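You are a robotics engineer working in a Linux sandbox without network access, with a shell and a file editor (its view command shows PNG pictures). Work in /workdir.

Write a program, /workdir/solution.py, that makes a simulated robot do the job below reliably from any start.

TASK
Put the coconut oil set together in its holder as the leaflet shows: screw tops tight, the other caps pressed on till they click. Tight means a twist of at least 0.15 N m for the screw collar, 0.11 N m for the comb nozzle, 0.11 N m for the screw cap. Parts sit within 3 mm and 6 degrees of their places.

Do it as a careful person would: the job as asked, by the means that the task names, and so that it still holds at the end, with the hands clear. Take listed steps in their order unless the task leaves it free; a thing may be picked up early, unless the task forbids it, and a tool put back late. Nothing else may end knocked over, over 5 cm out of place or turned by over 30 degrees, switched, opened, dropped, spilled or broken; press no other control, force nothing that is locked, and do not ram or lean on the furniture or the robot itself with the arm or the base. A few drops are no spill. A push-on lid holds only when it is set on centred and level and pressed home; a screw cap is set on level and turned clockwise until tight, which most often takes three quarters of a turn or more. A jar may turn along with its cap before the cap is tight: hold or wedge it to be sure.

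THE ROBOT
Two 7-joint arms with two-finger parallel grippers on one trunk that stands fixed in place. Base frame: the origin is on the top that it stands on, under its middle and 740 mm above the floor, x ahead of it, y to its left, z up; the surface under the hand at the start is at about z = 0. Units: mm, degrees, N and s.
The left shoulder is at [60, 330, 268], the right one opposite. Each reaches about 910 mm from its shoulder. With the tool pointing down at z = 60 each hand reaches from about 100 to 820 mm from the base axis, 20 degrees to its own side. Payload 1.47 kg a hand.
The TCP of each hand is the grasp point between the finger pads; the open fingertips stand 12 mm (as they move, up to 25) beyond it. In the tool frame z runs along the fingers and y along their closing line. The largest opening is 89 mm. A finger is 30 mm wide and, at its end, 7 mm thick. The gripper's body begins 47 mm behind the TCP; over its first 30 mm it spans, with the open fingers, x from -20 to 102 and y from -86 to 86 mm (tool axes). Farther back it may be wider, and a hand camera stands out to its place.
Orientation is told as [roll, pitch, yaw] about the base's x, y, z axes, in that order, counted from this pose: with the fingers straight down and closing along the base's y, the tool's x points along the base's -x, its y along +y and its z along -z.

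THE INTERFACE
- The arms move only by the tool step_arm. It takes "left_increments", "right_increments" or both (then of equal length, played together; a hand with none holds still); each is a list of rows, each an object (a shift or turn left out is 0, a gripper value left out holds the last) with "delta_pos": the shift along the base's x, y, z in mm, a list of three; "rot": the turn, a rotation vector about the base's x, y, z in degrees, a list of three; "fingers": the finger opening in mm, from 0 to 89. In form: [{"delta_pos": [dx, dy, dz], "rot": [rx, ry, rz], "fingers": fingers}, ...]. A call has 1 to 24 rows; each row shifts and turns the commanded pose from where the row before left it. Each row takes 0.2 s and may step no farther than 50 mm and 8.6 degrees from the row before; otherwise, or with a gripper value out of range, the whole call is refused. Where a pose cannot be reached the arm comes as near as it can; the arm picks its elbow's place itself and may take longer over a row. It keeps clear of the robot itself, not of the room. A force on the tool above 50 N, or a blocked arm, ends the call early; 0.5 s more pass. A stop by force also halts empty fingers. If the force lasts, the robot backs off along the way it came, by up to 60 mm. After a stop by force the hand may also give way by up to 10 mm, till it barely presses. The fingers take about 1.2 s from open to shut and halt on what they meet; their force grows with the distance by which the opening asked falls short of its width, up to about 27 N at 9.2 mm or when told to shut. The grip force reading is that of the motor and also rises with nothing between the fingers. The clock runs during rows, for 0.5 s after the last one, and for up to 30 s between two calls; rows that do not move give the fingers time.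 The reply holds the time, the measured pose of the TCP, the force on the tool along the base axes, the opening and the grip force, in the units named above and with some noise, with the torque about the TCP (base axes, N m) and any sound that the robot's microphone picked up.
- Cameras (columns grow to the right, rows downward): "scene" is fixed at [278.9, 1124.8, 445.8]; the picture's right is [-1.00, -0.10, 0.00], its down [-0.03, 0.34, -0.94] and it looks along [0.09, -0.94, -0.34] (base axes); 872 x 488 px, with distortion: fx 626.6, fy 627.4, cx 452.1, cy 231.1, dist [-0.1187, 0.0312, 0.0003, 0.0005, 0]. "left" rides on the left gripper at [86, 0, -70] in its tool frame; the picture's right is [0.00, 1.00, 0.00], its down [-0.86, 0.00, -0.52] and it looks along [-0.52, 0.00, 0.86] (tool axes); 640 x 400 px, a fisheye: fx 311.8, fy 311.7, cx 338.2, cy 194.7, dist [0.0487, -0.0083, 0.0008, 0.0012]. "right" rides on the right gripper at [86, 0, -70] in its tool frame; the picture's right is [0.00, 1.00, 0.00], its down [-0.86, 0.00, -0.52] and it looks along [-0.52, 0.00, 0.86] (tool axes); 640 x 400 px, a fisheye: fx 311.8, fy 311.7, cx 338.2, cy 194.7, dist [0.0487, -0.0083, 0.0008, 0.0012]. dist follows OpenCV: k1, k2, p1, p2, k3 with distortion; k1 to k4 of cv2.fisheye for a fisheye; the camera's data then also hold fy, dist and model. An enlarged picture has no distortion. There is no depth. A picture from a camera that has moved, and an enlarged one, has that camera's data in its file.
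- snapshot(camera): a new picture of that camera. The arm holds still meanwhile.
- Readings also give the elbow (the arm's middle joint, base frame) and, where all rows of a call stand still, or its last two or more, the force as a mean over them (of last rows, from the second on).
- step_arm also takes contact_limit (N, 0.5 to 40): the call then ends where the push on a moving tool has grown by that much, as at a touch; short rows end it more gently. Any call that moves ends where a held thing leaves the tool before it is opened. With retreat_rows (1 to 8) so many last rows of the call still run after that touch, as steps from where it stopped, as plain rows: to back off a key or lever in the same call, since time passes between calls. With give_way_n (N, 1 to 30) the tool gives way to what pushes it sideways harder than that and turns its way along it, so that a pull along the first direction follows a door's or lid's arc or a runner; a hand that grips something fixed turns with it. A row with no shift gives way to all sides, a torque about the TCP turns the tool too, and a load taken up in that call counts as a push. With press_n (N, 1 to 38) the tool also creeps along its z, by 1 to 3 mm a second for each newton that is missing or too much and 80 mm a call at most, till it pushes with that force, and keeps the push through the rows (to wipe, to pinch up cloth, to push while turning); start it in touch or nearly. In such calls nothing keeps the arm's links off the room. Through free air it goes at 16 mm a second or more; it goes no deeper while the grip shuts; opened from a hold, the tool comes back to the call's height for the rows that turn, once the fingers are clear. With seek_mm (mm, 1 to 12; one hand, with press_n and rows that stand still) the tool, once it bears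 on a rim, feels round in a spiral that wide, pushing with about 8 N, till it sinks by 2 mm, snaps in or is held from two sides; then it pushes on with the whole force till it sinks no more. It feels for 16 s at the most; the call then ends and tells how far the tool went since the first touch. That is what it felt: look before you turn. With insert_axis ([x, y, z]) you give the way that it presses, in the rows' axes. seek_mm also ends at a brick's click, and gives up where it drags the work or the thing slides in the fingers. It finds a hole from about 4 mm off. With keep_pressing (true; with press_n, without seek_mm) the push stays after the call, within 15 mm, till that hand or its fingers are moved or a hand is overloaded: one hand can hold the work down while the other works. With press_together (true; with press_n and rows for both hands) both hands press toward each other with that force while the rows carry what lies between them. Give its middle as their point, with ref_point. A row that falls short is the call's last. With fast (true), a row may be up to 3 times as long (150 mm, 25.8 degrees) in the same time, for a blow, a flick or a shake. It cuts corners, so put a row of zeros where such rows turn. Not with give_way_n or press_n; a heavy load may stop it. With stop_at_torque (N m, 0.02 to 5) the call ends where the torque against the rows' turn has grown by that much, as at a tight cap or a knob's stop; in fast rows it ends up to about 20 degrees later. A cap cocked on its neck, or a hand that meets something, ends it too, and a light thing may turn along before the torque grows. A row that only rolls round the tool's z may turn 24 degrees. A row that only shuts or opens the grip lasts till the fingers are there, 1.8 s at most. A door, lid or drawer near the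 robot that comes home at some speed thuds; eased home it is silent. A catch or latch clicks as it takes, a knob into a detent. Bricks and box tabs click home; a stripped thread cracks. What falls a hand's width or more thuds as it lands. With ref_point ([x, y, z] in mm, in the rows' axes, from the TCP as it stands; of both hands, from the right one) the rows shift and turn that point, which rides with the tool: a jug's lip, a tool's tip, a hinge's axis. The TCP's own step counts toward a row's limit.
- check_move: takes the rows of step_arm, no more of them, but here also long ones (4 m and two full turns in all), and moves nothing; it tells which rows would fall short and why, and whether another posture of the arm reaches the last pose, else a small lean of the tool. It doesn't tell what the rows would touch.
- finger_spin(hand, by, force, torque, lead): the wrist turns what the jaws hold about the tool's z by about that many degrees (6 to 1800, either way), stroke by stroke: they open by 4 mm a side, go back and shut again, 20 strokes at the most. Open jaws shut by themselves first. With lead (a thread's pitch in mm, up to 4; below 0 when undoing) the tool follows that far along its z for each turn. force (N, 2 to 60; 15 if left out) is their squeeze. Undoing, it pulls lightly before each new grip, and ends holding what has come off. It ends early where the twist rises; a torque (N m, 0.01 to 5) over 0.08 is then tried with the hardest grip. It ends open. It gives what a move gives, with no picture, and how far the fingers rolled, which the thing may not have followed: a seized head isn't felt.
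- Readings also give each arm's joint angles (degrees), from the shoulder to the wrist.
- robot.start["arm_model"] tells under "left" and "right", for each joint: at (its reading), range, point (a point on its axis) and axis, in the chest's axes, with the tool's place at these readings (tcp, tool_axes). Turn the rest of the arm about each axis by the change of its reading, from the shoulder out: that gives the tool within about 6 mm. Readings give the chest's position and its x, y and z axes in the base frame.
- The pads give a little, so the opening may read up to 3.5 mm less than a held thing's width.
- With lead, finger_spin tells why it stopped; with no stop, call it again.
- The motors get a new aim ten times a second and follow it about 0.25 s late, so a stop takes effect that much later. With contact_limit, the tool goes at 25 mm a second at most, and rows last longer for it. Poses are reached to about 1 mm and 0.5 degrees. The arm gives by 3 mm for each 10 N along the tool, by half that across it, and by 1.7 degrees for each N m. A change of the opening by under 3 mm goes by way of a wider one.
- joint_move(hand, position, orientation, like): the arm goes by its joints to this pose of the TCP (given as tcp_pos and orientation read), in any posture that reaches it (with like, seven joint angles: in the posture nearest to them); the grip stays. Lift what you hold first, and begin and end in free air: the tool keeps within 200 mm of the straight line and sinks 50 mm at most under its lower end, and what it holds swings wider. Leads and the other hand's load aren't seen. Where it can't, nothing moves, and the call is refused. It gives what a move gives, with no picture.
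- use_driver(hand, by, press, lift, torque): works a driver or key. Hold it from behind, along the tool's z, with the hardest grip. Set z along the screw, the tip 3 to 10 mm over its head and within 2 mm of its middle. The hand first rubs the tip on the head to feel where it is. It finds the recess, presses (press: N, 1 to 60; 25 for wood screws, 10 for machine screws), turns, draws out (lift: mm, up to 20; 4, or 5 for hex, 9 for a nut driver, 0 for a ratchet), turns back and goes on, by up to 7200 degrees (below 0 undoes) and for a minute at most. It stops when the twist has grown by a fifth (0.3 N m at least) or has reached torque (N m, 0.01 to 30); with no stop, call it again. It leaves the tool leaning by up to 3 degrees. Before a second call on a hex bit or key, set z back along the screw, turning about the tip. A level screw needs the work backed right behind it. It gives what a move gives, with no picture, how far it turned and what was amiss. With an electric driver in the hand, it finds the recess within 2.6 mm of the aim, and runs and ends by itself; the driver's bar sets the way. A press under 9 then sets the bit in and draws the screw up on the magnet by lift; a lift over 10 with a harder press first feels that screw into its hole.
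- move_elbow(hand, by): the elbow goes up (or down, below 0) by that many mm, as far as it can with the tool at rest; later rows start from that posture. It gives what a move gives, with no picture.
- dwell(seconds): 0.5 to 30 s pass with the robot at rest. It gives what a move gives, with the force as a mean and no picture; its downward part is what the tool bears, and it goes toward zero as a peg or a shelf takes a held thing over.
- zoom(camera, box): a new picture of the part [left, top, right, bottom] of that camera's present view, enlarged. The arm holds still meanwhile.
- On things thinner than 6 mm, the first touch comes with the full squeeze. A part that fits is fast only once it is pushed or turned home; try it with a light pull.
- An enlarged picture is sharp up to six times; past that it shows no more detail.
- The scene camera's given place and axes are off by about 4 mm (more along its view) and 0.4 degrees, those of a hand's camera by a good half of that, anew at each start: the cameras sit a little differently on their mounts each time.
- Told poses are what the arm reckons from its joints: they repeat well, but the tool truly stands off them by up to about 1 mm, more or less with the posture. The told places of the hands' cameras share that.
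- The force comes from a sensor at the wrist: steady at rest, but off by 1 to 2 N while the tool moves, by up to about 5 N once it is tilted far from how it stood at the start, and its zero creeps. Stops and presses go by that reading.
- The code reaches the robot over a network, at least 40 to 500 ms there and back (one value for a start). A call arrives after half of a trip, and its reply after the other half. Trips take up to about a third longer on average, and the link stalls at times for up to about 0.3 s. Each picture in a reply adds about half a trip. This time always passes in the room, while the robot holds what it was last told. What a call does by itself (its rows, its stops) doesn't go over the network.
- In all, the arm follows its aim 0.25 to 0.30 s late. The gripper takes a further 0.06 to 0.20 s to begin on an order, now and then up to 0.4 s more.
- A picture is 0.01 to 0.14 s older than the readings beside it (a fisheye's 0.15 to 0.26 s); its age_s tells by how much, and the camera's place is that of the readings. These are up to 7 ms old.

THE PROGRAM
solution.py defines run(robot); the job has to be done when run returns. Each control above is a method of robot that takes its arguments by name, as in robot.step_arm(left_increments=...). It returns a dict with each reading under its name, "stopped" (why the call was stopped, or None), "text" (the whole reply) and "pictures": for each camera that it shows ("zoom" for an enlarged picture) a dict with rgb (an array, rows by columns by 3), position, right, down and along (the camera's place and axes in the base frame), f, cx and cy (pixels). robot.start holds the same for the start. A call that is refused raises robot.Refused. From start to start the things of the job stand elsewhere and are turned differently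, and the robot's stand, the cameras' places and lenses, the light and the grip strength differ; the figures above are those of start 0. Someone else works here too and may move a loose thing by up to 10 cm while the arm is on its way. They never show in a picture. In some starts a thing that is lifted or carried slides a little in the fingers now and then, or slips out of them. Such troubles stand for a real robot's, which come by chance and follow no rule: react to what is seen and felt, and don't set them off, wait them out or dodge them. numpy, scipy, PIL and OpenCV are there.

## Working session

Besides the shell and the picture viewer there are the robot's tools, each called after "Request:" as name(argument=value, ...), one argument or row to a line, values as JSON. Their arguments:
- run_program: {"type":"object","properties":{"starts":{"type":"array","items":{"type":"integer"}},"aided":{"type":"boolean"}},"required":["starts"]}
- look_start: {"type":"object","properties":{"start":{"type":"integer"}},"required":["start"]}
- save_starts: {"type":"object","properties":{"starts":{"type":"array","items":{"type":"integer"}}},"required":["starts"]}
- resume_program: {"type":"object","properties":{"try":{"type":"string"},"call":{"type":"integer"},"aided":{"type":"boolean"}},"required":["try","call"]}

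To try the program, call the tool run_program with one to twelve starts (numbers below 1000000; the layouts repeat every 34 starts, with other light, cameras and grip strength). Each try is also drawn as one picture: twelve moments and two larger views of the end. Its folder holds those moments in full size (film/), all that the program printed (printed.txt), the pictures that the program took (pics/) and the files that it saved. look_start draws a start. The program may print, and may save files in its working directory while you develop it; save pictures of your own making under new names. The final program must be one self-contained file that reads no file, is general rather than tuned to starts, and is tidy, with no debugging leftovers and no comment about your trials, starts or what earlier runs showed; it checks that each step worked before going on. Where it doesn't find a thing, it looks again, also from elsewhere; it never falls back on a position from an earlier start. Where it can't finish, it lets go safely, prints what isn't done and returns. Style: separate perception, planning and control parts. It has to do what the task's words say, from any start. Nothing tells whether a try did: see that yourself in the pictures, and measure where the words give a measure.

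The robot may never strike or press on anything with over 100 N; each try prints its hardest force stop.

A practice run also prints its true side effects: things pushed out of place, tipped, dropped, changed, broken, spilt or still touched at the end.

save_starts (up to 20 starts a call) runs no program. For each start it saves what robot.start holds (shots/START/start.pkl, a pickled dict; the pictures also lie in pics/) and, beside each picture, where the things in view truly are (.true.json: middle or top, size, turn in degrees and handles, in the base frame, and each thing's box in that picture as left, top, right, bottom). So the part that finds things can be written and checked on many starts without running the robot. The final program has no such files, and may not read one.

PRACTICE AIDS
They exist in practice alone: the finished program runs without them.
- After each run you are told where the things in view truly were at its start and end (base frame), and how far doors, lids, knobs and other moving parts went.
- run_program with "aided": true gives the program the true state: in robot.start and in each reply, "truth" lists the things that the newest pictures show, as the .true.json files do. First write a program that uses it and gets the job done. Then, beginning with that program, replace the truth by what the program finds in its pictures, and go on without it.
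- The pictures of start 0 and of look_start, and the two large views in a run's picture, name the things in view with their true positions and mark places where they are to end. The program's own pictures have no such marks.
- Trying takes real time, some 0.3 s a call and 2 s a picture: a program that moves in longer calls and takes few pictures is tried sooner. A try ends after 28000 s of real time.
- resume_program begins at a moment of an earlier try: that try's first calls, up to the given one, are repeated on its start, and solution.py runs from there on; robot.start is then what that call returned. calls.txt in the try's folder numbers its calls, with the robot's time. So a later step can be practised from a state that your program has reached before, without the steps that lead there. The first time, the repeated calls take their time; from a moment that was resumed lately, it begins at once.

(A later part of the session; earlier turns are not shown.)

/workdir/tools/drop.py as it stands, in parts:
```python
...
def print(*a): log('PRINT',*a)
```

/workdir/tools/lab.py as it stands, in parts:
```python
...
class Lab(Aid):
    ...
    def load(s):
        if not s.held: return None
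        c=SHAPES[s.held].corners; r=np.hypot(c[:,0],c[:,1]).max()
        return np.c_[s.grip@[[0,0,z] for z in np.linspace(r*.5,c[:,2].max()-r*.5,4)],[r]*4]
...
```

Request:
run_program(
  starts=[221,222,223,224,225,226,227,228,229,231],
)

```text
start 221: the program ran to its end; ended at 622 s after 371 calls; force stops 0; side effects: none; picture: runs/050_start221/film.png
truly, at the start (base frame, mm): marble bottle holder middle [407.0, 183.0, 16.0], turned 178.0 degrees; brown square bottle middle [229.0, 251.0, 44.0], turned 6.0 degrees; white square bottle middle [519.0, 401.0, 49.0], turned 46.0 degrees; blue square bottle middle [578.0, 301.0, 36.0], turned 89.0 degrees; pump middle [160.0, -31.0, 50.0], turned -135.0 degrees; screw collar middle [329.0, -7.0, 10.0], turned 140.0 degrees; pump button middle [100.0, 53.0, 8.0], turned -90.0 degrees; pump hood middle [-11.0, 113.0, 17.0], turned -173.0 degrees; comb nozzle middle [633.0, 231.0, 36.0], turned -91.0 degrees; tip cap middle [407.0, 458.0, 8.0], turned -178.0 degrees; roller ball insert middle [167.0, 223.0, 10.0], turned 73.0 degrees; screw cap middle [89.0, 133.0, 15.0], turned -106.0 degrees; leaflet middle [491.0, -72.0, 133.0], turned -137.0 degrees
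truly, at the end (base frame, mm): marble bottle holder middle [407.0, 183.0, 16.0], turned 178.0 degrees; brown square bottle middle [489.0, 179.0, 52.0], turned -3.0 degrees; white square bottle middle [407.0, 183.0, 57.0], turned -2.0 degrees; blue square bottle middle [329.0, 185.0, 44.0], turned 87.0 degrees; pump middle [488.0, 179.0, 79.0], turned -53.0 degrees; screw collar middle [489.0, 179.0, 95.0], turned -137.0 degrees; pump button middle [488.0, 179.0, 122.0], turned -47.0 degrees; pump hood middle [489.0, 179.0, 117.0], turned 123.0 degrees; comb nozzle middle [409.0, 180.0, 131.0], turned -59.0 degrees; tip cap middle [407.0, 183.0, 165.0], turned 137.0 degrees; roller ball insert middle [329.0, 185.0, 84.0], turned 116.0 degrees; screw cap middle [329.0, 185.0, 83.0], turned 26.0 degrees; leaflet middle [491.0, -72.0, 133.0], turned -137.0 degrees
brown bottle: in place
white bottle: in place
blue bottle: in place
pump: it slipped out of the fingers
pump: in place
roller ball insert: clicked home
screw cap: tight with 0.17 N m
screw collar: tight with 0.35 N m
comb nozzle: tight with 0.17 N m
tip cap: clicked home
pump button: clicked home
pump hood: clicked home
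The set is put together.

start 222: the program ran to its end; ended at 641 s after 338 calls; force stops 0; side effects: none; picture: runs/050_start222/film.png
truly, at the start (base frame, mm): marble bottle holder middle [290.0, -334.0, 16.0], turned 52.0 degrees; brown square bottle middle [142.0, -1.0, 44.0], turned -168.0 degrees; white square bottle middle [54.0, 146.0, 49.0], turned -178.0 degrees; blue square bottle middle [327.0, -140.0, 36.0], turned -142.0 degrees; pump middle [526.0, -335.0, 50.0], turned -45.0 degrees; screw collar middle [445.0, -341.0, 10.0], turned -172.0 degrees; pump button middle [433.0, -233.0, 8.0], turned 103.0 degrees; pump hood middle [530.0, -212.0, 17.0], turned 106.0 degrees; comb nozzle middle [172.0, -186.0, 36.0], turned -152.0 degrees; tip cap middle [379.0, -199.0, 8.0], turned 83.0 degrees; roller ball insert middle [388.0, -504.0, 10.0], turned -99.0 degrees; screw cap middle [319.0, -474.0, 15.0], turned -60.0 degrees; leaflet middle [572.0, -13.0, 133.0], turned -50.0 degrees
truly, at the end (base frame, mm): marble bottle holder middle [290.0, -334.0, 16.0], turned 52.0 degrees; brown square bottle middle [239.0, -398.0, 52.0], turned 141.0 degrees; white square bottle middle [290.0, -334.0, 57.0], turned 141.0 degrees; blue square bottle middle [339.0, -273.0, 44.0], turned -130.0 degrees; pump middle [239.0, -399.0, 79.0], turned -75.0 degrees; screw collar middle [239.0, -398.0, 95.0], turned -47.0 degrees; pump button middle [239.0, -399.0, 122.0], turned 65.0 degrees; pump hood middle [239.0, -398.0, 117.0], turned 126.0 degrees; comb nozzle middle [289.0, -338.0, 131.0], turned -113.0 degrees; tip cap middle [290.0, -334.0, 165.0], turned 41.0 degrees; screw cap middle [339.0, -273.0, 83.0], turned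 127.0 degrees; leaflet middle [572.0, -13.0, 133.0], turned -50.0 degrees
brown bottle: in place
white bottle: in place
blue bottle: in place
pump: in place
roller ball insert: clicked home
screw cap: tight with 0.17 N m
screw collar: the fingers did not get it
screw collar: tight with 0.29 N m
comb nozzle: tight with 0.19 N m
tip cap: clicked home
pump button: clicked home
pump hood: clicked home
The set is put together.

start 223: the program ran to its end; ended at 573 s after 333 calls; force stops 0; side effects: none; picture: runs/050_start223/film.png
truly, at the start (base frame, mm): marble bottle holder middle [325.0, -240.0, 16.0], turned -45.0 degrees; brown square bottle middle [375.0, -155.0, 44.0], turned 148.0 degrees; white square bottle middle [132.0, 133.0, 49.0], turned 1.0 degrees; blue square bottle middle [283.0, 16.0, 36.0], turned -115.0 degrees; pump middle [526.0, -335.0, 50.0], turned -45.0 degrees; screw collar middle [232.0, -389.0, 10.0], turned 140.0 degrees; pump button middle [431.0, -113.0, 8.0], turned 96.0 degrees; pump hood middle [523.0, -559.0, 17.0], turned -30.0 degrees; comb nozzle middle [116.0, -11.0, 36.0], turned -115.0 degrees; tip cap middle [171.0, -70.0, 8.0], turned 90.0 degrees; roller ball insert middle [444.0, -416.0, 10.0], turned -122.0 degrees; screw cap middle [451.0, -218.0, 15.0], turned -50.0 degrees; leaflet middle [569.0, -42.0, 133.0], turned -40.0 degrees
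truly, at the end (base frame, mm): marble bottle holder middle [325.0, -240.0, 16.0], turned -45.0 degrees; brown square bottle middle [267.0, -183.0, 52.0], turned 135.0 degrees; white square bottle middle [325.0, -240.0, 57.0], turned -45.0 degrees; blue square bottle middle [381.0, -296.0, 44.0], turned -136.0 degrees; pump middle [267.0, -183.0, 79.0], turned -20.0 degrees; screw collar middle [267.0, -183.0, 95.0], turned -18.0 degrees; pump button middle [267.0, -183.0, 122.0], turned 156.0 degrees; pump hood middle [267.0, -183.0, 117.0], turned 8.0 degrees; comb nozzle middle [329.0, -242.0, 131.0], turned -23.0 degrees; tip cap middle [325.0, -240.0, 165.0], turned 54.0 degrees; screw cap middle [381.0, -296.0, 83.0], turned 85.0 degrees; leaflet middle [569.0, -42.0, 133.0], turned -40.0 degrees
brown bottle: in place
white bottle: in place
blue bottle: in place
pump: in place
roller ball insert: clicked home
screw cap: tight with 0.17 N m
screw collar: it is not where it was
screw collar: tight with 0.27 N m
comb nozzle: its comb is in the way of the fingers
comb nozzle: tight with 0.18 N m
tip cap: clicked home
pump button: clicked home
pump hood: clicked home
The set is put together.

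start 224: the program ran to its end; ended at 765 s after 392 calls; force stops 0; side effects: none; picture: runs/050_start224/film.png
truly, at the start (base frame, mm): marble bottle holder middle [278.0, -142.0, 16.0], turned -116.0 degrees; brown square bottle middle [104.0, 71.0, 44.0], turned 129.0 degrees; white square bottle middle [191.0, -32.0, 49.0], turned -140.0 degrees; blue square bottle middle [214.0, 115.0, 36.0], turned -37.0 degrees; pump middle [526.0, -335.0, 50.0], turned -45.0 degrees; screw collar middle [409.0, -262.0, 10.0], turned 170.0 degrees; pump button middle [561.0, -508.0, 8.0], turned -79.0 degrees; pump hood middle [498.0, -404.0, 17.0], turned 69.0 degrees; comb nozzle middle [403.0, -328.0, 36.0], turned 129.0 degrees; tip cap middle [100.0, -28.0, 8.0], turned 77.0 degrees; roller ball insert middle [452.0, -307.0, 10.0], turned 86.0 degrees; screw cap middle [339.0, -456.0, 15.0], turned 178.0 degrees; leaflet middle [550.0, -20.0, 133.0], turned -54.0 degrees
truly, at the end (base frame, mm): marble bottle holder middle [278.0, -142.0, 16.0], turned -116.0 degrees; brown square bottle middle [314.0, -69.0, 52.0], turned 153.0 degrees; white square bottle middle [278.0, -142.0, 57.0], turned -117.0 degrees; blue square bottle middle [243.0, -212.0, 44.0], turned -118.0 degrees; pump middle [314.0, -69.0, 79.0], turned -20.0 degrees; screw collar middle [314.0, -69.0, 95.0], turned -114.0 degrees; pump button middle [314.0, -69.0, 122.0], turned -16.0 degrees; pump hood middle [314.0, -69.0, 117.0], turned 71.0 degrees; comb nozzle middle [282.0, -142.0, 131.0], turned -4.0 degrees; tip cap middle [278.0, -142.0, 165.0], turned -21.0 degrees; screw cap middle [243.0, -212.0, 83.0], turned 23.0 degrees; leaflet middle [550.0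, -20.0, 133.0], turned -54.0 degrees
the left arm finds no way
brown bottle: in place
white bottle: in place
blue bottle: it slipped out of the fingers
blue bottle: in place
pump: in place
roller ball insert: clicked home
screw cap: tight with 0.18 N m
screw collar: it slipped out of the fingers
screw collar: tight with 0.25 N m
comb nozzle: tight with 0.19 N m
tip cap: clicked home
pump button: clicked home
pump hood: clicked home
The set is put together.

start 225: the program ran to its end; ended at 776 s after 372 calls; force stops 0; side effects: none; picture: runs/050_start225/film.png
truly, at the start (base frame, mm): marble bottle holder middle [241.0, -183.0, 16.0], turned 137.0 degrees; brown square bottle middle [271.0, -77.0, 44.0], turned 76.0 degrees; white square bottle middle [162.0, 72.0, 49.0], turned 148.0 degrees; blue square bottle middle [90.0, 79.0, 36.0], turned -132.0 degrees; pump middle [455.0, -264.0, 50.0], turned -45.0 degrees; screw collar middle [427.0, -173.0, 10.0], turned 117.0 degrees; pump button middle [294.0, -461.0, 8.0], turned 60.0 degrees; pump hood middle [403.0, -309.0, 17.0], turned -18.0 degrees; comb nozzle middle [216.0, 20.0, 36.0], turned -31.0 degrees; tip cap middle [322.0, -116.0, 8.0], turned -1.0 degrees; roller ball insert middle [331.0, -313.0, 10.0], turned -30.0 degrees; screw cap middle [556.0, -343.0, 15.0], turned 109.0 degrees; leaflet middle [524.0, -38.0, 133.0], turned -41.0 degrees
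truly, at the end (base frame, mm): marble bottle holder middle [241.0, -183.0, 16.0], turned 137.0 degrees; brown square bottle middle [301.0, -239.0, 52.0], turned 46.0 degrees; white square bottle middle [240.0, -183.0, 57.0], turned 137.0 degrees; blue square bottle middle [184.0, -129.0, 44.0], turned -45.0 degrees; pump middle [301.0, -238.0, 79.0], turned -95.0 degrees; screw collar middle [301.0, -239.0, 95.0], turned -121.0 degrees; pump button middle [301.0, -238.0, 122.0], turned 107.0 degrees; pump hood middle [301.0, -239.0, 117.0], turned -49.0 degrees; comb nozzle middle [236.0, -183.0, 131.0], turned 179.0 degrees; tip cap middle [240.0, -183.0, 165.0], turned -9.0 degrees; screw cap middle [184.0, -129.0, 83.0], turned -18.0 degrees; leaflet middle [524.0, -38.0, 133.0], turned -41.0 degrees
brown bottle: in place
white bottle: in place
blue bottle: in place
pump: in place
roller ball insert: clicked home
screw cap: tight with 0.19 N m
screw collar: tight with 0.24 N m
comb nozzle: it slipped out of the fingers
comb nozzle: its comb is in the way of the fingers
comb nozzle: tight with 0.17 N m
tip cap: clicked home
pump button: clicked home
pump hood: clicked home
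The set is put together.

start 226: the program ran to its end; ended at 725 s after 401 calls; force stops 0; side effects: none; picture: runs/050_start226/film.png
truly, at the start (base frame, mm): marble bottle holder middle [248.0, 318.0, 16.0], turned 54.0 degrees; brown square bottle middle [557.0, 513.0, 44.0], turned -153.0 degrees; white square bottle middle [429.0, 314.0, 49.0], turned 68.0 degrees; blue square bottle middle [382.0, 174.0, 36.0], turned 31.0 degrees; pump middle [231.0, 40.0, 50.0], turned -135.0 degrees; screw collar middle [114.0, 18.0, 10.0], turned -62.0 degrees; pump button middle [321.0, 233.0, 8.0], turned 82.0 degrees; pump hood middle [201.0, -155.0, 17.0], turned 31.0 degrees; comb nozzle middle [464.0, 364.0, 36.0], turned 161.0 degrees; tip cap middle [528.0, 280.0, 8.0], turned 94.0 degrees; roller ball insert middle [272.0, 139.0, 10.0], turned -175.0 degrees; screw cap middle [153.0, 137.0, 15.0], turned 92.0 degrees; leaflet middle [568.0, 65.0, 133.0], turned -135.0 degrees
truly, at the end (base frame, mm): marble bottle holder middle [248.0, 318.0, 16.0], turned 54.0 degrees; brown square bottle middle [201.0, 251.0, 52.0], turned -36.0 degrees; white square bottle middle [247.0, 318.0, 57.0], turned -126.0 degrees; blue square bottle middle [293.0, 381.0, 44.0], turned 143.0 degrees; pump middle [201.0, 252.0, 79.0], turned 162.0 degrees; screw collar middle [201.0, 251.0, 95.0], turned 108.0 degrees; pump button middle [201.0, 252.0, 122.0], turned 31.0 degrees; pump hood middle [201.0, 251.0, 117.0], turned -11.0 degrees; comb nozzle middle [251.0, 317.0, 131.0], turned -9.0 degrees; tip cap middle [247.0, 318.0, 165.0], turned 91.0 degrees; roller ball insert middle [293.0, 381.0, 84.0], turned -108.0 degrees; screw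 cap middle [293.0, 381.0, 83.0], turned -70.0 degrees; leaflet middle [568.0, 65.0, 133.0], turned -135.0 degrees
brown bottle: in place
white bottle: in place
blue bottle: in place
pump: in place
roller ball insert: clicked home
screw cap: tight with 0.19 N m
screw collar: tight with 0.26 N m
comb nozzle: tight with 0.20 N m
tip cap: clicked home
pump button: clicked home
pump hood: clicked home
The set is put together.

start 227: the program ran to its end; ended at 582 s after 319 calls; force stops 0; side effects: none; picture: runs/050_start227/film.png
truly, at the start (base frame, mm): marble bottle holder middle [218.0, 210.0, 16.0], turned -133.0 degrees; brown square bottle middle [337.0, 210.0, 44.0], turned -127.0 degrees; white square bottle middle [440.0, 211.0, 49.0], turned -172.0 degrees; blue square bottle middle [439.0, 520.0, 36.0], turned -115.0 degrees; pump middle [231.0, 40.0, 50.0], turned -135.0 degrees; screw collar middle [410.0, 319.0, 10.0], turned -122.0 degrees; pump button middle [291.0, 160.0, 8.0], turned -118.0 degrees; pump hood middle [393.0, 102.0, 17.0], turned -55.0 degrees; comb nozzle middle [560.0, 269.0, 36.0], turned -128.0 degrees; tip cap middle [492.0, 174.0, 8.0], turned 82.0 degrees; roller ball insert middle [241.0, 112.0, 10.0], turned 54.0 degrees; screw cap middle [387.0, 164.0, 15.0], turned -78.0 degrees; leaflet middle [633.0, 90.0, 133.0], turned -139.0 degrees
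truly, at the end (base frame, mm): marble bottle holder middle [218.0, 210.0, 16.0], turned -133.0 degrees; brown square bottle middle [274.0, 269.0, 52.0], turned 136.0 degrees; white square bottle middle [218.0, 210.0, 57.0], turned 136.0 degrees; blue square bottle middle [165.0, 153.0, 44.0], turned -134.0 degrees; pump middle [274.0, 269.0, 79.0], turned -97.0 degrees; screw collar middle [274.0, 269.0, 95.0], turned -25.0 degrees; pump button middle [274.0, 269.0, 122.0], turned -58.0 degrees; pump hood middle [274.0, 269.0, 117.0], turned -32.0 degrees; comb nozzle middle [220.0, 206.0, 131.0], turned -63.0 degrees; tip cap middle [218.0, 210.0, 165.0], turned 48.0 degrees; roller ball insert middle [165.0, 153.0, 84.0], turned 70.0 degrees; screw cap middle [165.0, 153.0, 83.0], turned 66.0 degrees; leaflet middle [633.0, 90.0, 133.0], turned -139.0 degrees
brown bottle: in place
white bottle: in place
blue bottle: in place
pump: in place
roller ball insert: clicked home
screw cap: tight with 0.18 N m
screw collar: tight with 0.28 N m
comb nozzle: tight with 0.17 N m
tip cap: clicked home
pump button: clicked home
pump hood: clicked home
The set is put together.

start 228: the program ran to its end; ended at 612 s after 357 calls; force stops 0; side effects: none; picture: runs/050_start228/film.png
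truly, at the start (base frame, mm): marble bottle holder middle [372.0, -275.0, 16.0], turned 44.0 degrees; brown square bottle middle [473.0, -404.0, 44.0], turned -98.0 degrees; white square bottle middle [296.0, -119.0, 49.0], turned 13.0 degrees; blue square bottle middle [174.0, -293.0, 36.0], turned 29.0 degrees; pump middle [526.0, -335.0, 50.0], turned -45.0 degrees; screw collar middle [289.0, -436.0, 10.0], turned 70.0 degrees; pump button middle [412.0, -418.0, 8.0], turned 132.0 degrees; pump hood middle [360.0, -491.0, 17.0], turned 68.0 degrees; comb nozzle middle [195.0, -103.0, 36.0], turned -78.0 degrees; tip cap middle [142.0, 32.0, 8.0], turned -96.0 degrees; roller ball insert middle [632.0, -443.0, 10.0], turned 129.0 degrees; screw cap middle [575.0, -578.0, 15.0], turned 144.0 degrees; leaflet middle [578.0, -42.0, 133.0], turned -55.0 degrees
truly, at the end (base frame, mm): marble bottle holder middle [372.0, -275.0, 16.0], turned 44.0 degrees; brown square bottle middle [312.0, -332.0, 52.0], turned 43.0 degrees; white square bottle middle [372.0, -275.0, 57.0], turned 43.0 degrees; blue square bottle middle [428.0, -221.0, 44.0], turned 133.0 degrees; screw collar middle [312.0, -332.0, 95.0], turned -70.0 degrees; pump button middle [312.0, -332.0, 122.0], turned 146.0 degrees; pump hood middle [312.0, -332.0, 117.0], turned 105.0 degrees; comb nozzle middle [376.0, -276.0, 131.0], turned -17.0 degrees; tip cap middle [372.0, -275.0, 165.0], turned 130.0 degrees; screw cap middle [428.0, -221.0, 83.0], turned -29.0 degrees; leaflet middle [578.0, -42.0, 133.0], turned -55.0 degrees
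brown bottle: in place
white bottle: in place
blue bottle: it slipped out of the fingers
blue bottle: in place
pump: in place
roller ball insert: clicked home
screw cap: tight with 0.18 N m
screw collar: tight with 0.27 N m
comb nozzle: tight with 0.19 N m
tip cap: clicked home
pump button: clicked home
pump hood: clicked home
The set is put together.

start 229: the program ran to its end; ended at 248 s after 151 calls; force stops 0; side effects: none; picture: runs/050_start229/film.png
truly, at the start (base frame, mm): marble bottle holder middle [128.0, -94.0, 16.0], turned -97.0 degrees; brown square bottle middle [162.0, 228.0, 44.0], turned -112.0 degrees; white square bottle middle [482.0, 315.0, 49.0], turned 16.0 degrees; blue square bottle middle [288.0, 220.0, 36.0], turned -9.0 degrees; pump middle [285.0, -259.0, 50.0], turned -90.0 degrees; screw collar middle [286.0, -473.0, 10.0], turned 12.0 degrees; pump button middle [354.0, -191.0, 8.0], turned -79.0 degrees; pump hood middle [17.0, -189.0, 17.0], turned -57.0 degrees; comb nozzle middle [276.0, 124.0, 36.0], turned -118.0 degrees; tip cap middle [227.0, 157.0, 8.0], turned -17.0 degrees; roller ball insert middle [241.0, -127.0, 10.0], turned -27.0 degrees; screw cap middle [46.0, -408.0, 15.0], turned 114.0 degrees; leaflet middle [504.0, -98.0, 133.0], turned -95.0 degrees
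truly, at the end (base frame, mm): marble bottle holder middle [128.0, -94.0, 16.0], turned -97.0 degrees; brown square bottle middle [162.0, 228.0, 44.0], turned -112.0 degrees; white square bottle middle [482.0, 315.0, 49.0], turned 16.0 degrees; blue square bottle middle [288.0, 220.0, 36.0], turned -9.0 degrees; pump middle [285.0, -259.0, 50.0], turned -90.0 degrees; screw collar middle [286.0, -473.0, 10.0], turned 12.0 degrees; pump button middle [354.0, -191.0, 8.0], turned -79.0 degrees; pump hood middle [17.0, -189.0, 17.0], turned -57.0 degrees; comb nozzle middle [276.0, 124.0, 36.0], turned -118.0 degrees; tip cap middle [465.0, -476.0, 8.0], turned -41.0 degrees; roller ball insert middle [241.0, -127.0, 10.0], turned -27.0 degrees; screw cap middle [46.0, -408.0, 15.0], turned 114.0 degrees; leaflet middle [504.0, -98.0, 133.0], turned -95.0 degrees
brown bottle: no arm can get at it
brown bottle: no arm can get at it
brown bottle: no arm can get at it
brown bottle: no arm can get at it
brown bottle: no arm can get at it
brown bottle: no arm can get at it
brown bottle: no arm can get at it
brown bottle: no arm can get at it
brown bottle: no arm can get at it
brown bottle: no arm can get at it
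brown bottle: no arm can get at it
brown bottle: no arm can get at it
brown bottle: no arm can get at it
brown bottle: no arm can get at it
brown bottle: no arm can get at it
brown bottle: no arm can get at it
brown bottle: no arm can get at it
brown bottle: no arm can get at it
brown bottle: no arm can get at it
brown bottle: no arm can get at it
brown bottle: no arm can get at it
brown bottle: no arm can get at it
brown bottle: no arm can get at it
Giving up: the brown bottle does not get home
Not done: brown bottle, white bottle, blue bottle, pump, roller ball insert, screw cap, screw collar, comb nozzle, tip cap, pump button, pump hood

start 231: the program ran to its end; ended at 816 s after 415 calls; force stops 0; side effects: none; picture: runs/050_start231/film.png
truly, at the start (base frame, mm): marble bottle holder middle [349.0, 243.0, 16.0], turned -137.0 degrees; brown square bottle middle [258.0, 404.0, 44.0], turned -94.0 degrees; white square bottle middle [703.0, 301.0, 49.0], turned 34.0 degrees; blue square bottle middle [427.0, 202.0, 36.0], turned 4.0 degrees; pump middle [231.0, 40.0, 50.0], turned -135.0 degrees; screw collar middle [285.0, -88.0, 10.0], turned 63.0 degrees; pump button middle [48.0, 95.0, 8.0], turned 56.0 degrees; pump hood middle [146.0, 175.0, 17.0], turned -150.0 degrees; comb nozzle middle [326.0, 107.0, 36.0], turned -55.0 degrees; tip cap middle [223.0, 327.0, 8.0], turned 85.0 degrees; roller ball insert middle [207.0, 220.0, 10.0], turned -167.0 degrees; screw cap middle [172.0, 79.0, 15.0], turned 12.0 degrees; leaflet middle [532.0, 106.0, 133.0], turned -134.0 degrees
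truly, at the end (base frame, mm): marble bottle holder middle [349.0, 243.0, 16.0], turned -137.0 degrees; brown square bottle middle [409.0, 298.0, 52.0], turned -138.0 degrees; white square bottle middle [349.0, 243.0, 57.0], turned 132.0 degrees; blue square bottle middle [292.0, 190.0, 44.0], turned -49.0 degrees; pump middle [410.0, 299.0, 79.0], turned -85.0 degrees; screw collar middle [409.0, 298.0, 95.0], turned -27.0 degrees; pump button middle [410.0, 299.0, 122.0], turned 100.0 degrees; pump hood middle [409.0, 298.0, 117.0], turned -138.0 degrees; comb nozzle middle [353.0, 243.0, 131.0], turned 9.0 degrees; tip cap middle [349.0, 243.0, 165.0], turned 22.0 degrees; screw cap middle [292.0, 190.0, 83.0], turned 172.0 degrees; leaflet middle [532.0, 106.0, 133.0], turned -134.0 degrees
brown bottle: in place
white bottle: in place
blue bottle: in place
pump: in place
roller ball insert: clicked home
screw cap: tight with 0.17 N m
screw collar: tight with 0.27 N m
comb nozzle: tight with 0.17 N m
tip cap: clicked home
pump button: it is not where it was
pump button: clicked home
pump hood: clicked home
The set is put together.
```

View /workdir/runs/050_start229/film.png

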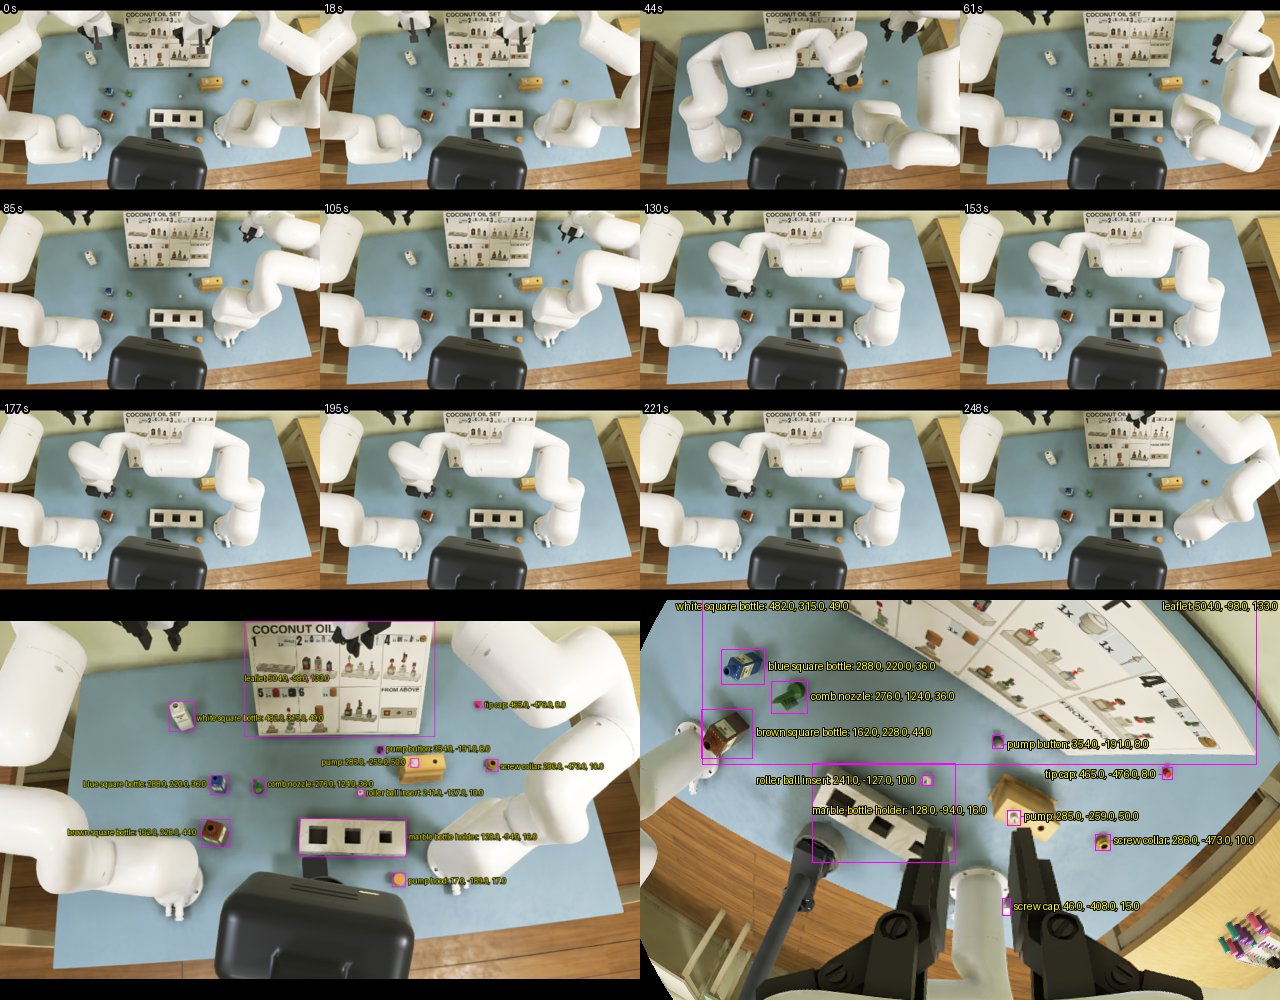

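```bash
cd /workdir; cp -r src /tmp/src_v6; cp solution.py tools/solution_v6.py.txt; python3 - <<'E'
import json,glob
for f in sorted(glob.glob('shots/25/pics/*scene*.true.json')):
    d=json.load(open(f))
    for t in (d if isinstance(d,list) else d.get('things',d)): print(t if not isinstance(t,dict) else {k:v for k,v in t.items() if k!='box'})
E
ls runs | grep -E "start(25|59|93|127)$"; cat tools/fake.py tools/feas.py; cat src/52_world.py src/50_planning.py
```

```text
{'name': 'marble bottle holder', 'centre': [128.0, -94.0, 16.0], 'size': [250.0, 80.0, 32.0], 'yaw': -97.0, 'tilt': 0, 'foot_top_z': [0.0, 32.0]}
{'name': 'brown square bottle', 'centre': [162.0, 228.0, 44.0], 'size': [42.0, 42.0, 88.0], 'yaw': -112.0, 'tilt': 0, 'foot_top_z': [0.0, 88.0]}
{'name': 'white square bottle', 'centre': [482.0, 315.0, 49.0], 'size': [36.0, 36.0, 98.0], 'yaw': 16.0, 'tilt': 0, 'foot_top_z': [0.0, 98.0]}
{'name': 'blue square bottle', 'centre': [288.0, 220.0, 36.0], 'size': [28.0, 28.0, 72.0], 'yaw': -9.0, 'tilt': 0, 'foot_top_z': [0.0, 72.0]}
{'name': 'pump', 'centre': [285.0, -259.0, 50.0], 'size': [19.0, 19.0, 83.0], 'yaw': -90.0, 'tilt': 0, 'foot_top_z': [8.0, 91.0]}
{'name': 'screw collar', 'centre': [286.0, -473.0, 10.0], 'size': [27.0, 27.0, 21.0], 'yaw': 12.0, 'tilt': 0, 'foot_top_z': [0.0, 21.0]}
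{'name': 'pump button', 'centre': [354.0, -191.0, 8.0], 'size': [16.0, 16.0, 16.0], 'yaw': -79.0, 'tilt': 0, 'foot_top_z': [0.0, 16.0]}
{'name': 'pump hood', 'centre': [17.0, -189.0, 17.0], 'size': [26.0, 26.0, 34.0], 'yaw': -57.0, 'tilt': 0, 'foot_top_z': [0.0, 34.0]}
{'name': 'comb nozzle', 'centre': [276.0, 124.0, 36.0], 'size': [34.0, 27.0, 72.0], 'yaw': -118.0, 'tilt': 0, 'foot_top_z': [0.0, 72.0]}
{'name': 'tip cap', 'centre': [227.0, 157.0, 8.0], 'size': [13.0, 13.0, 16.0], 'yaw': -17.0, 'tilt': 0, 'foot_top_z': [0.0, 16.0]}
{'name': 'roller ball insert', 'centre': [241.0, -127.0, 10.0], 'size': [15.0, 15.0, 19.0], 'yaw': -27.0, 'tilt': 0, 'foot_top_z': [0.0, 19.0]}
{'name': 'screw cap', 'centre': [46.0, -408.0, 15.0], 'size': [23.0, 23.0, 29.0], 'yaw': 114.0, 'tilt': 0, 'foot_top_z': [0.0, 29.0]}
{'name': 'leaflet', 'centre': [504.0, -98.0, 133.0], 'size': [420.0, 193.0, 265.0], 'yaw': -95.0, 'tilt': 0, 'foot_top_z': [0.0, 265.0]}
027_start25
028_start25
029_start25
039_start59
040_start93
from chk1 import *
class Fake:
    class Refused(Exception): pass
    def __init__(s,n):
        s.start=start(n); s.st=dict(s.start); chest=Pose(s.st["chest position"],np.transpose(s.st["chest axes"])); s.ch={h:Chain(s.st['arm_model'][h],chest) for h in HANDS}; s.moves=0
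    def set(s,h,q):
        s.st=dict(s.st); p,o=s.ch[h].pose(q).reading(); s.st.update({h+'_joint angles':list(q),h+'_tcp_pos':p,h+'_orientation':o,'stopped':None}); return s.st
    def joint_move(s,hand,position,orientation,like): s.moves+=1; return s.set(hand,like)
    def step_arm(s,**k):
        for h in HANDS:
            for r in k.get(h+'_increments',[]):
                q=np.array(s.st[h+'_joint angles']); P=s.ch[h].pose(q)
                q=s.ch[h].solve(P.p+r.get('delta_pos',0),turn(r.get('rot',(0,0,0)))@P.R,q)[0][0]; s.set(h,q)
                if 'fingers' in r: s.st[h+'_opening']=r['fingers']
        return s.st
def crew_for(n):
    R=Fake(n); C=Crew(R); W=C.world
    for m,t in things(n).items(): W.places[m]=tpose(t)
    W.places['nozzle']=W.places['nozzle']@Pose([-3.5,0,0]); W.places['block']=W.places['pump']@BLOCK_HOLES[0].inverse()
    C.wake(); return R,C
if __name__=='__main__':
  for s in map(int,sys.argv[1:]):
    t0=time.time(); R,C=crew_for(s); W,P=C.world,C.planner; out=[]
    def go(m,tag):
        t=time.time(); k=R.moves
        try: C.travel(m.hand,m.postures); r=''
        except Trouble as e: r='!!'; C.link.state=R.set(m.hand,m.postures[0])
        t=time.time()-t
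        if r or t>3 or R.moves-k>6: out.append(f'{tag}{m.hand[0]}{r}:{R.moves-k}/{t:.0f}s')
    for n in PARTS:
        for k in range(3):
            if n not in W.places: break
            L=P.leg(n)
            if not L: out.append(n+' NOLEG'); break
            h=L.pick.hand; C.arms[h].fingers(PARTS[n].width+14); go(L.pick,n+'-pick-'); grip=L.pick.goal.inverse()@W.places.pop(n); C.load=Load(h,n,grip); C.arms[h].fingers(PARTS[n].width)
            m=P.fit(h,n,grip) if L.spot is None else P.set_down(h,n,grip,[L.spot])
            if not m: out.append(n+' NOFIT'); C.load=None; break
            go(m,n+'-put-'); C.load=None; W.places[n]=m.goal@grip
            if L.spot is None: break
        W.places[n]=W.seat(n)
    print(s,*out,f'moves {R.moves} {time.time()-t0:.0f}s',flush=True)
from chk1 import *
def setup(s):
    st=start(s); chest=Pose(st["chest position"],np.transpose(st["chest axes"])); chains={h:Chain(st['arm_model'][h],chest) for h in HANDS}
    views=[View(Picture(d),table_tint(d['rgb'])) for d in st['pictures'].values()]
    W=World(Table(views))
    T=things(s)
    for n,t in T.items(): W.places[n]=tpose(t)
    W.places['nozzle']=W.places['nozzle']@Pose([-3.5,0,0]); W.places['block']=W.places['pump']@BLOCK_HOLES[0].inverse()
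    return W,Planner(W,chains)
if __name__=='__main__':
  for s in map(int,sys.argv[1:]) if len(sys.argv)>1 else LAYOUTS:
    t0=time.time(); W,P=setup(s); out=[]
    for n in PARTS:
        o=''
        for k in range(3):
            if n not in W.places: o=n+'?'; break
            L=P.leg(n)
            if not L: o+=f'[{n} FAIL]'; break
            l=round(L.pick.goal.lean); o+=f"{L.pick.hand[0]}{L.score:.0f}"+(f'@{l}' if l else '')
            if L.spot is None: break
            o+='>'; W.places[n]=Pose(L.spot)
        out.append(o); W.places[n]=W.seat(n)
    print(s,*out,f'{time.time()-t0:.0f}s',flush=True)


LEAFLET_GAP = 6.0


class World:
    """Where the things are, as far as they have been found."""

    def __init__(self, table):
        self.table = table
        self.places, self.lost = {}, {}

    def covers(self, skip=()):
        return [(SHAPES[name], pose) for name, pose in self.places.items() if name not in skip]

    def solids(self, skip=(), leaflet_gap=LEAFLET_GAP):
        """All that an arm has to keep clear of, besides the robot."""
        return self.table.walls() + [piece.solid(pose, leaflet_gap if name == "leaflet" else 1.0)
                                     for name, pose in self.places.items() if name not in skip
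                                     for piece in SHAPES[name].pieces]

    def blanket(self):
        """A layer over the table in which a thing may stand that has not been seen there."""
        return Wall(-UP, -100.0 if "leaflet" in self.places else -280.0)

    def seat(self, name):
        """The pose of a part that is home."""
        part = PARTS[name]
        return self.places[part.onto] @ Pose((POCKETS.get(name, (0,))[0], 0, part.seat))

    def is_over_its_seat(self, name):
        if not {name, PARTS[name].onto} <= self.places.keys():
            return False
        offset = self.places[name].p - self.seat(name).p
        return np.hypot(*offset[:2]) < 5 and -4 < offset[2] < 16 and self.places[name].tilt < 20

    def in_line_with(self, point):
        """The parts whose feet lie straight above or below a point."""
        return [name for name, pose in self.places.items()
                if name in PARTS and np.linalg.norm((pose.p - point)[:2]) < 8]

    def top(self, names):
        return max((self.places[name] @ SHAPES[name].corners)[:, 2].max() for name in names)

    def borne_by(self, name):
        """The parts that stand in or on a thing, and those that stand on them."""
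        borne = [other for other, part in PARTS.items() if part.onto == name and self.is_over_its_seat(other)]
        return borne + [further for other in borne for further in self.borne_by(other)]

    def move(self, name, pose):
        """Notes a thing's new place; what it bears goes with it. With bottles in it, the holder's ends look alike."""
        old = self.places.setdefault(name, self.lost.pop(name, pose))
        borne = self.borne_by(name)
        if name == "holder" and borne:
            pose = Pose.upright(pose.p, old.yaw + wrap(pose.yaw - old.yaw, 180))
        self.places.update({other: pose @ old.inverse() @ self.places[other] for other in borne})
        self.places[name] = pose

    def lose(self, name, last=None):
        """Notes that a thing is no longer where it last was."""
        self.lost[name] = self.places.pop(name, last)


# ======================================================================================
# Planning
# ======================================================================================

TRAVEL_GAP = 18.0
INWARD_LIMIT = 70.0
LINK_SHARES = ((0, 0.0), (0, 1.0), (1, 0.5), (2, 0.0), (2, 0.5), (3, 0.0), (3, 0.5), (4, 0.0), (4, 0.5), (5, 0.0),
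               (5, 0.5), (6, 0.0), (6, 0.5), (7, 0.0), (7, 0.33), (7, 0.67), (8, 0.0), (8, 0.33), (8, 0.67),
               (9, 0.0), (9, 1.0), (10, 0.5))


class Body:
    """One arm with its fingers at some opening and perhaps a load, among obstacles."""

    def __init__(self, chain, solids, opening, load=None):
        self.chain, self.solids, self.opening = chain, solids, opening
        self.balls = hand_balls(float(round(opening)))
        self.own = len(self.balls)
        if load is not None:
            self.balls = np.vstack([self.balls, load])
        self.link, self.share = np.array(LINK_SHARES).T
        self.link = self.link.astype(int)

    def hand_gap(self, p, R):
        """The room round the hand alone, for many tool poses."""
        centres = np.einsum("nij,mj->nmi", R, self.balls[:, :3]) + p[:, None]
        radii = self.balls[:, 3]
        over_table = centres[..., 2] - radii + np.where(radii < 8, 22.0, -4.0)
        over_table[:, self.own:] = (centres[..., 2] - radii)[:, self.own:]
        return np.minimum(over_table.min(1), self._least(centres, radii, self.solids))

    def _spheres(self, q):
        """The tool's positions and axes, the links as capsules, and spheres (centres, radii) that fill the links."""
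        p, R, (starts, ends, radii) = self.chain.links(q)
        centres = starts[:, self.link] + self.share[:, None] * (ends - starts)[:, self.link]
        return p, R, (starts, ends, radii), (centres, radii[self.link])

    def gap_to(self, q, solids):
        """The least distance between the arm and these solids, for many postures."""
        p, R, _, (centres, sizes) = self._spheres(q)
        hand = np.einsum("nij,mj->nmi", R, self.balls[:, :3]) + p[:, None]
        return self._least(np.concatenate([centres, hand], 1), np.r_[sizes, self.balls[:, 3]], solids)

    def gap(self, q):
        """The least distance between the arm and anything else, for many postures."""
        p, R, (starts, ends, radii), (centres, sizes) = self._spheres(q)
        others = [s for s in self.solids if s.distance(self.chain.shoulder - 100 * UP) > 0]
        gap = np.minimum(self.hand_gap(p, R), (centres[..., 2] - sizes).min(1) - 20)
        gap = np.minimum(gap, self._least(centres[:, self.link < 4], sizes[self.link < 4], others))
        gap = np.minimum(gap, self._least(centres[:, self.link >= 4], sizes[self.link >= 4], self.solids))
        big = self.balls[self.balls[:, 3] >= 7]
        far = np.concatenate([centres[:, self.link >= 8], np.einsum("nij,mj->nmi", R, big[:, :3]) + p[:, None]], 1)
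        far_sizes = np.r_[sizes[self.link >= 8], big[:, 3]]
        for i in range(5):
            apart = segment_distance(far, starts[:, i, None], ends[:, i, None]) - far_sizes - radii[i] - SELF_GAP
            gap = np.minimum(gap, apart.min(1))
        return gap

    @staticmethod
    def _least(centres, radii, solids, enough=60.0):
        middle = centres.mean(1)
        reach = (np.linalg.norm(centres - middle[:, None], axis=2) + radii).max(1)
        gap = np.full(len(centres), enough)
        for solid in solids:
            near = solid.distance(middle) - reach < gap
            if near.any():
                gap[near] = np.minimum(gap[near], (solid.distance(centres[near]) - radii).min(1))
        return gap

    def follow(self, tracks, swings=(0,), start=None):
        """Tries every track of tool poses, with the elbow swung in several ways or from one posture.

        Returns (score, gap, track's index, postures), best first, of those that can be followed.
        """
        p = np.array([[pose.p for pose in track] for track in tracks])
        R = np.array([[pose.R for pose in track] for track in tracks])
        room = self.hand_gap(p.reshape(-1, 3), R.reshape(-1, 3, 3)).reshape(len(tracks), -1).min(1)
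        tries = [(i, swing) for i in np.flatnonzero(room > 0) for swing in swings]
        if not tries:
            return []
        index, swing = np.array(tries).T
        q = np.array([self.chain.seed(tracks[i][0], s) if start is None else start for i, s in tries])
        alive, gap, postures = np.arange(len(q)), np.full(len(q), np.inf), np.zeros((len(q), p.shape[1], 7))
        for k in range(p.shape[1]):
            postures[alive, k], reached = self.chain.solve(p[index[alive], k], R[index[alive], k], q[alive])
            alive = alive[reached & ((k == 0) | (np.abs(postures[alive, k] - q[alive]).max(1) < 50))]
            if not len(alive):
                return []
            q = postures[:, k]
            gap[alive] = np.minimum(gap[alive], self.gap(q[alive]))
            alive = alive[gap[alive] > 0]
            if not len(alive):
                return []
        slack = np.minimum(postures - self.chain.low, self.chain.high - postures).min(1)
        strain = np.maximum(0, [15, 10, 15, 8, 15, 15, 45] - slack).sum(1)
        strain += np.maximum(0, 45 - postures[:, :, 3].min(1))
        strain += 0.5 * np.maximum(0, postures[:, :, 0].max(1) - INWARD_LIMIT)
        steps = np.linalg.norm(np.diff(p[index], axis=1), axis=2)
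        degrees_per_mm = np.abs(np.diff(postures, axis=1)).max(2) / (steps + 1)
        strain += np.clip(120 * (degrees_per_mm.max(1, initial=0) - 0.3), 0, 60)
        score = np.minimum(gap, 25) - 0.4 * strain - 0.1 * np.abs(swing) - 0.01 * np.abs(postures[:, 0, 6])
        return sorted(((score[i], gap[i], index[i], postures[i]) for i in alive), key=lambda option: -option[0])


class Router:
    """Finds a way between two postures by growing a tree from each; `up` (tool frame) is to stay upright."""

    def __init__(self, body, start, goal, up=None):
        self.body, self.chain, self.up = body, body.chain, up
        self.ends = np.array([start, goal], float)
        self.end_gaps = body.gap(self.ends) - 2
        self.need = TRAVEL_GAP

    @staticmethod
    def _apart(a, b):
        return np.linalg.norm((a - b) * [1, 1, 0.6, 0.7, 0.4, 0.3, 0.25], axis=-1)

    def _sweep(self, a, b):
        """Postures close enough together to stand for the joint motion from a to b."""
        p, R = self.chain.forward(np.linspace(a, b, 7))[:2]
        marks = np.stack([p, p - 250 * R[:, :, 2], p + 100 * R[:, :, 0]])
        length = max(np.linalg.norm(np.diff(marks, axis=1), axis=2).sum(1).max(), 3 * np.abs(b - a)[:3].max())
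        return np.linspace(a, b, int(length / 14) + 3)

    def _allowed(self, q):
        need = np.minimum((self.end_gaps + 0.1 * self._apart(q[:, None], self.ends)).min(1), self.need)
        upright = self.up is None or (self.chain.forward(q)[1] @ self.up)[:, 2] > 0.9
        return (self.body.gap(q) >= need) & upright

    def _advance(self, starts, goals):
        """How far the arm gets from each start towards its goal: the posture, and the share of the way."""
        sweeps = [self._sweep(a, b) for a, b in zip(starts, goals)]
        allowed = np.split(self._allowed(np.vstack(sweeps)), np.cumsum([len(sweep) for sweep in sweeps]))
        steps = [len(ok) - 1 if ok.all() else max(np.argmin(ok) - 2, 0) for ok in allowed[:-1]]
        return [(sweep[k], k / (len(sweep) - 1)) for sweep, k in zip(sweeps, steps)]

    def _detours(self, count=900):
        """Free postures round the straight way, at first near it and then ever farther off."""
        chance, wide = np.random.default_rng(0), np.linspace(0.1, 1.2, count)[:, None]
        shares = np.clip(chance.uniform(-0.2, 1.2, count), 0, 1)
        seeds = self.ends[0] + np.outer(shares, self.ends[1] - self.ends[0])
        seeds += wide * chance.uniform(-1, 1, (count, 7)) * [50, 40, 50, 50, 0, 0, 140]
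        p, R = self.chain.forward(seeds)[:2]
        p[:, 2] = np.maximum(p[:, 2], 170) + chance.uniform(0, 120, count)
        leans = np.interp(shares, [0, 1], [self.chain.pose(q).lean for q in self.ends])
        R = np.array([Pose.tool(UP, facing, lean).R for facing, lean in zip(heading(np.cross(R[:, :, 1], -UP)), leans)])
        q, reached = self.chain.solve(p, R, seeds, 12)
        return q[reached][self._allowed(q[reached])]

    def _grow(self, tree, goals):
        """Adds branches, each a path from the root, towards the goals; returns them with the shares of the way."""
        tips = np.array([branch[-1] for branch in tree])
        stems = [tree[np.argmin(self._apart(tips, goal))] for goal in goals]
        reached = self._advance([stem[-1] for stem in stems], goals)
        grown = [(stem + [q], share) for stem, (q, share) in zip(stems, reached)]
        tree += [branch for branch, share in grown if share > 0]
        return grown

    def _shortened(self, path):
        if len(path) < 2:
            return []
        shares = [share for _, share in self._advance([path[0]] * len(path[1:]), path[1:])]
        farthest = 1 + max((k for k, share in enumerate(shares) if share == 1), default=0)
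        return [path[farthest]] + self._shortened(path[farthest:])

    def route(self):
        """The postures to pass through, or None."""
        if self._advance(self.ends[:1], self.ends[1:])[0][1] == 1:
            return list(self.ends[1:])
        trees, detours = [[[end]] for end in self.ends], self._detours()
        for k, first in enumerate(range(0, len(detours), 8)):
            self.need = max(TRAVEL_GAP - 0.4 * k, 6.0)
            grown = [branch for branch, _ in self._grow(trees[k % 2], detours[first:first + 8])]
            joined = self._grow(trees[1 - k % 2], [branch[-1] for branch in grown])
            paths = [one + other[-2::-1] for one, (other, share) in zip(grown, joined) if share == 1]
            if paths:
                path = min(paths, key=lambda path: self._apart(np.array(path[1:]), np.array(path[:-1])).sum())
                return self._shortened(path[::-1] if k % 2 else path)
        return None
```

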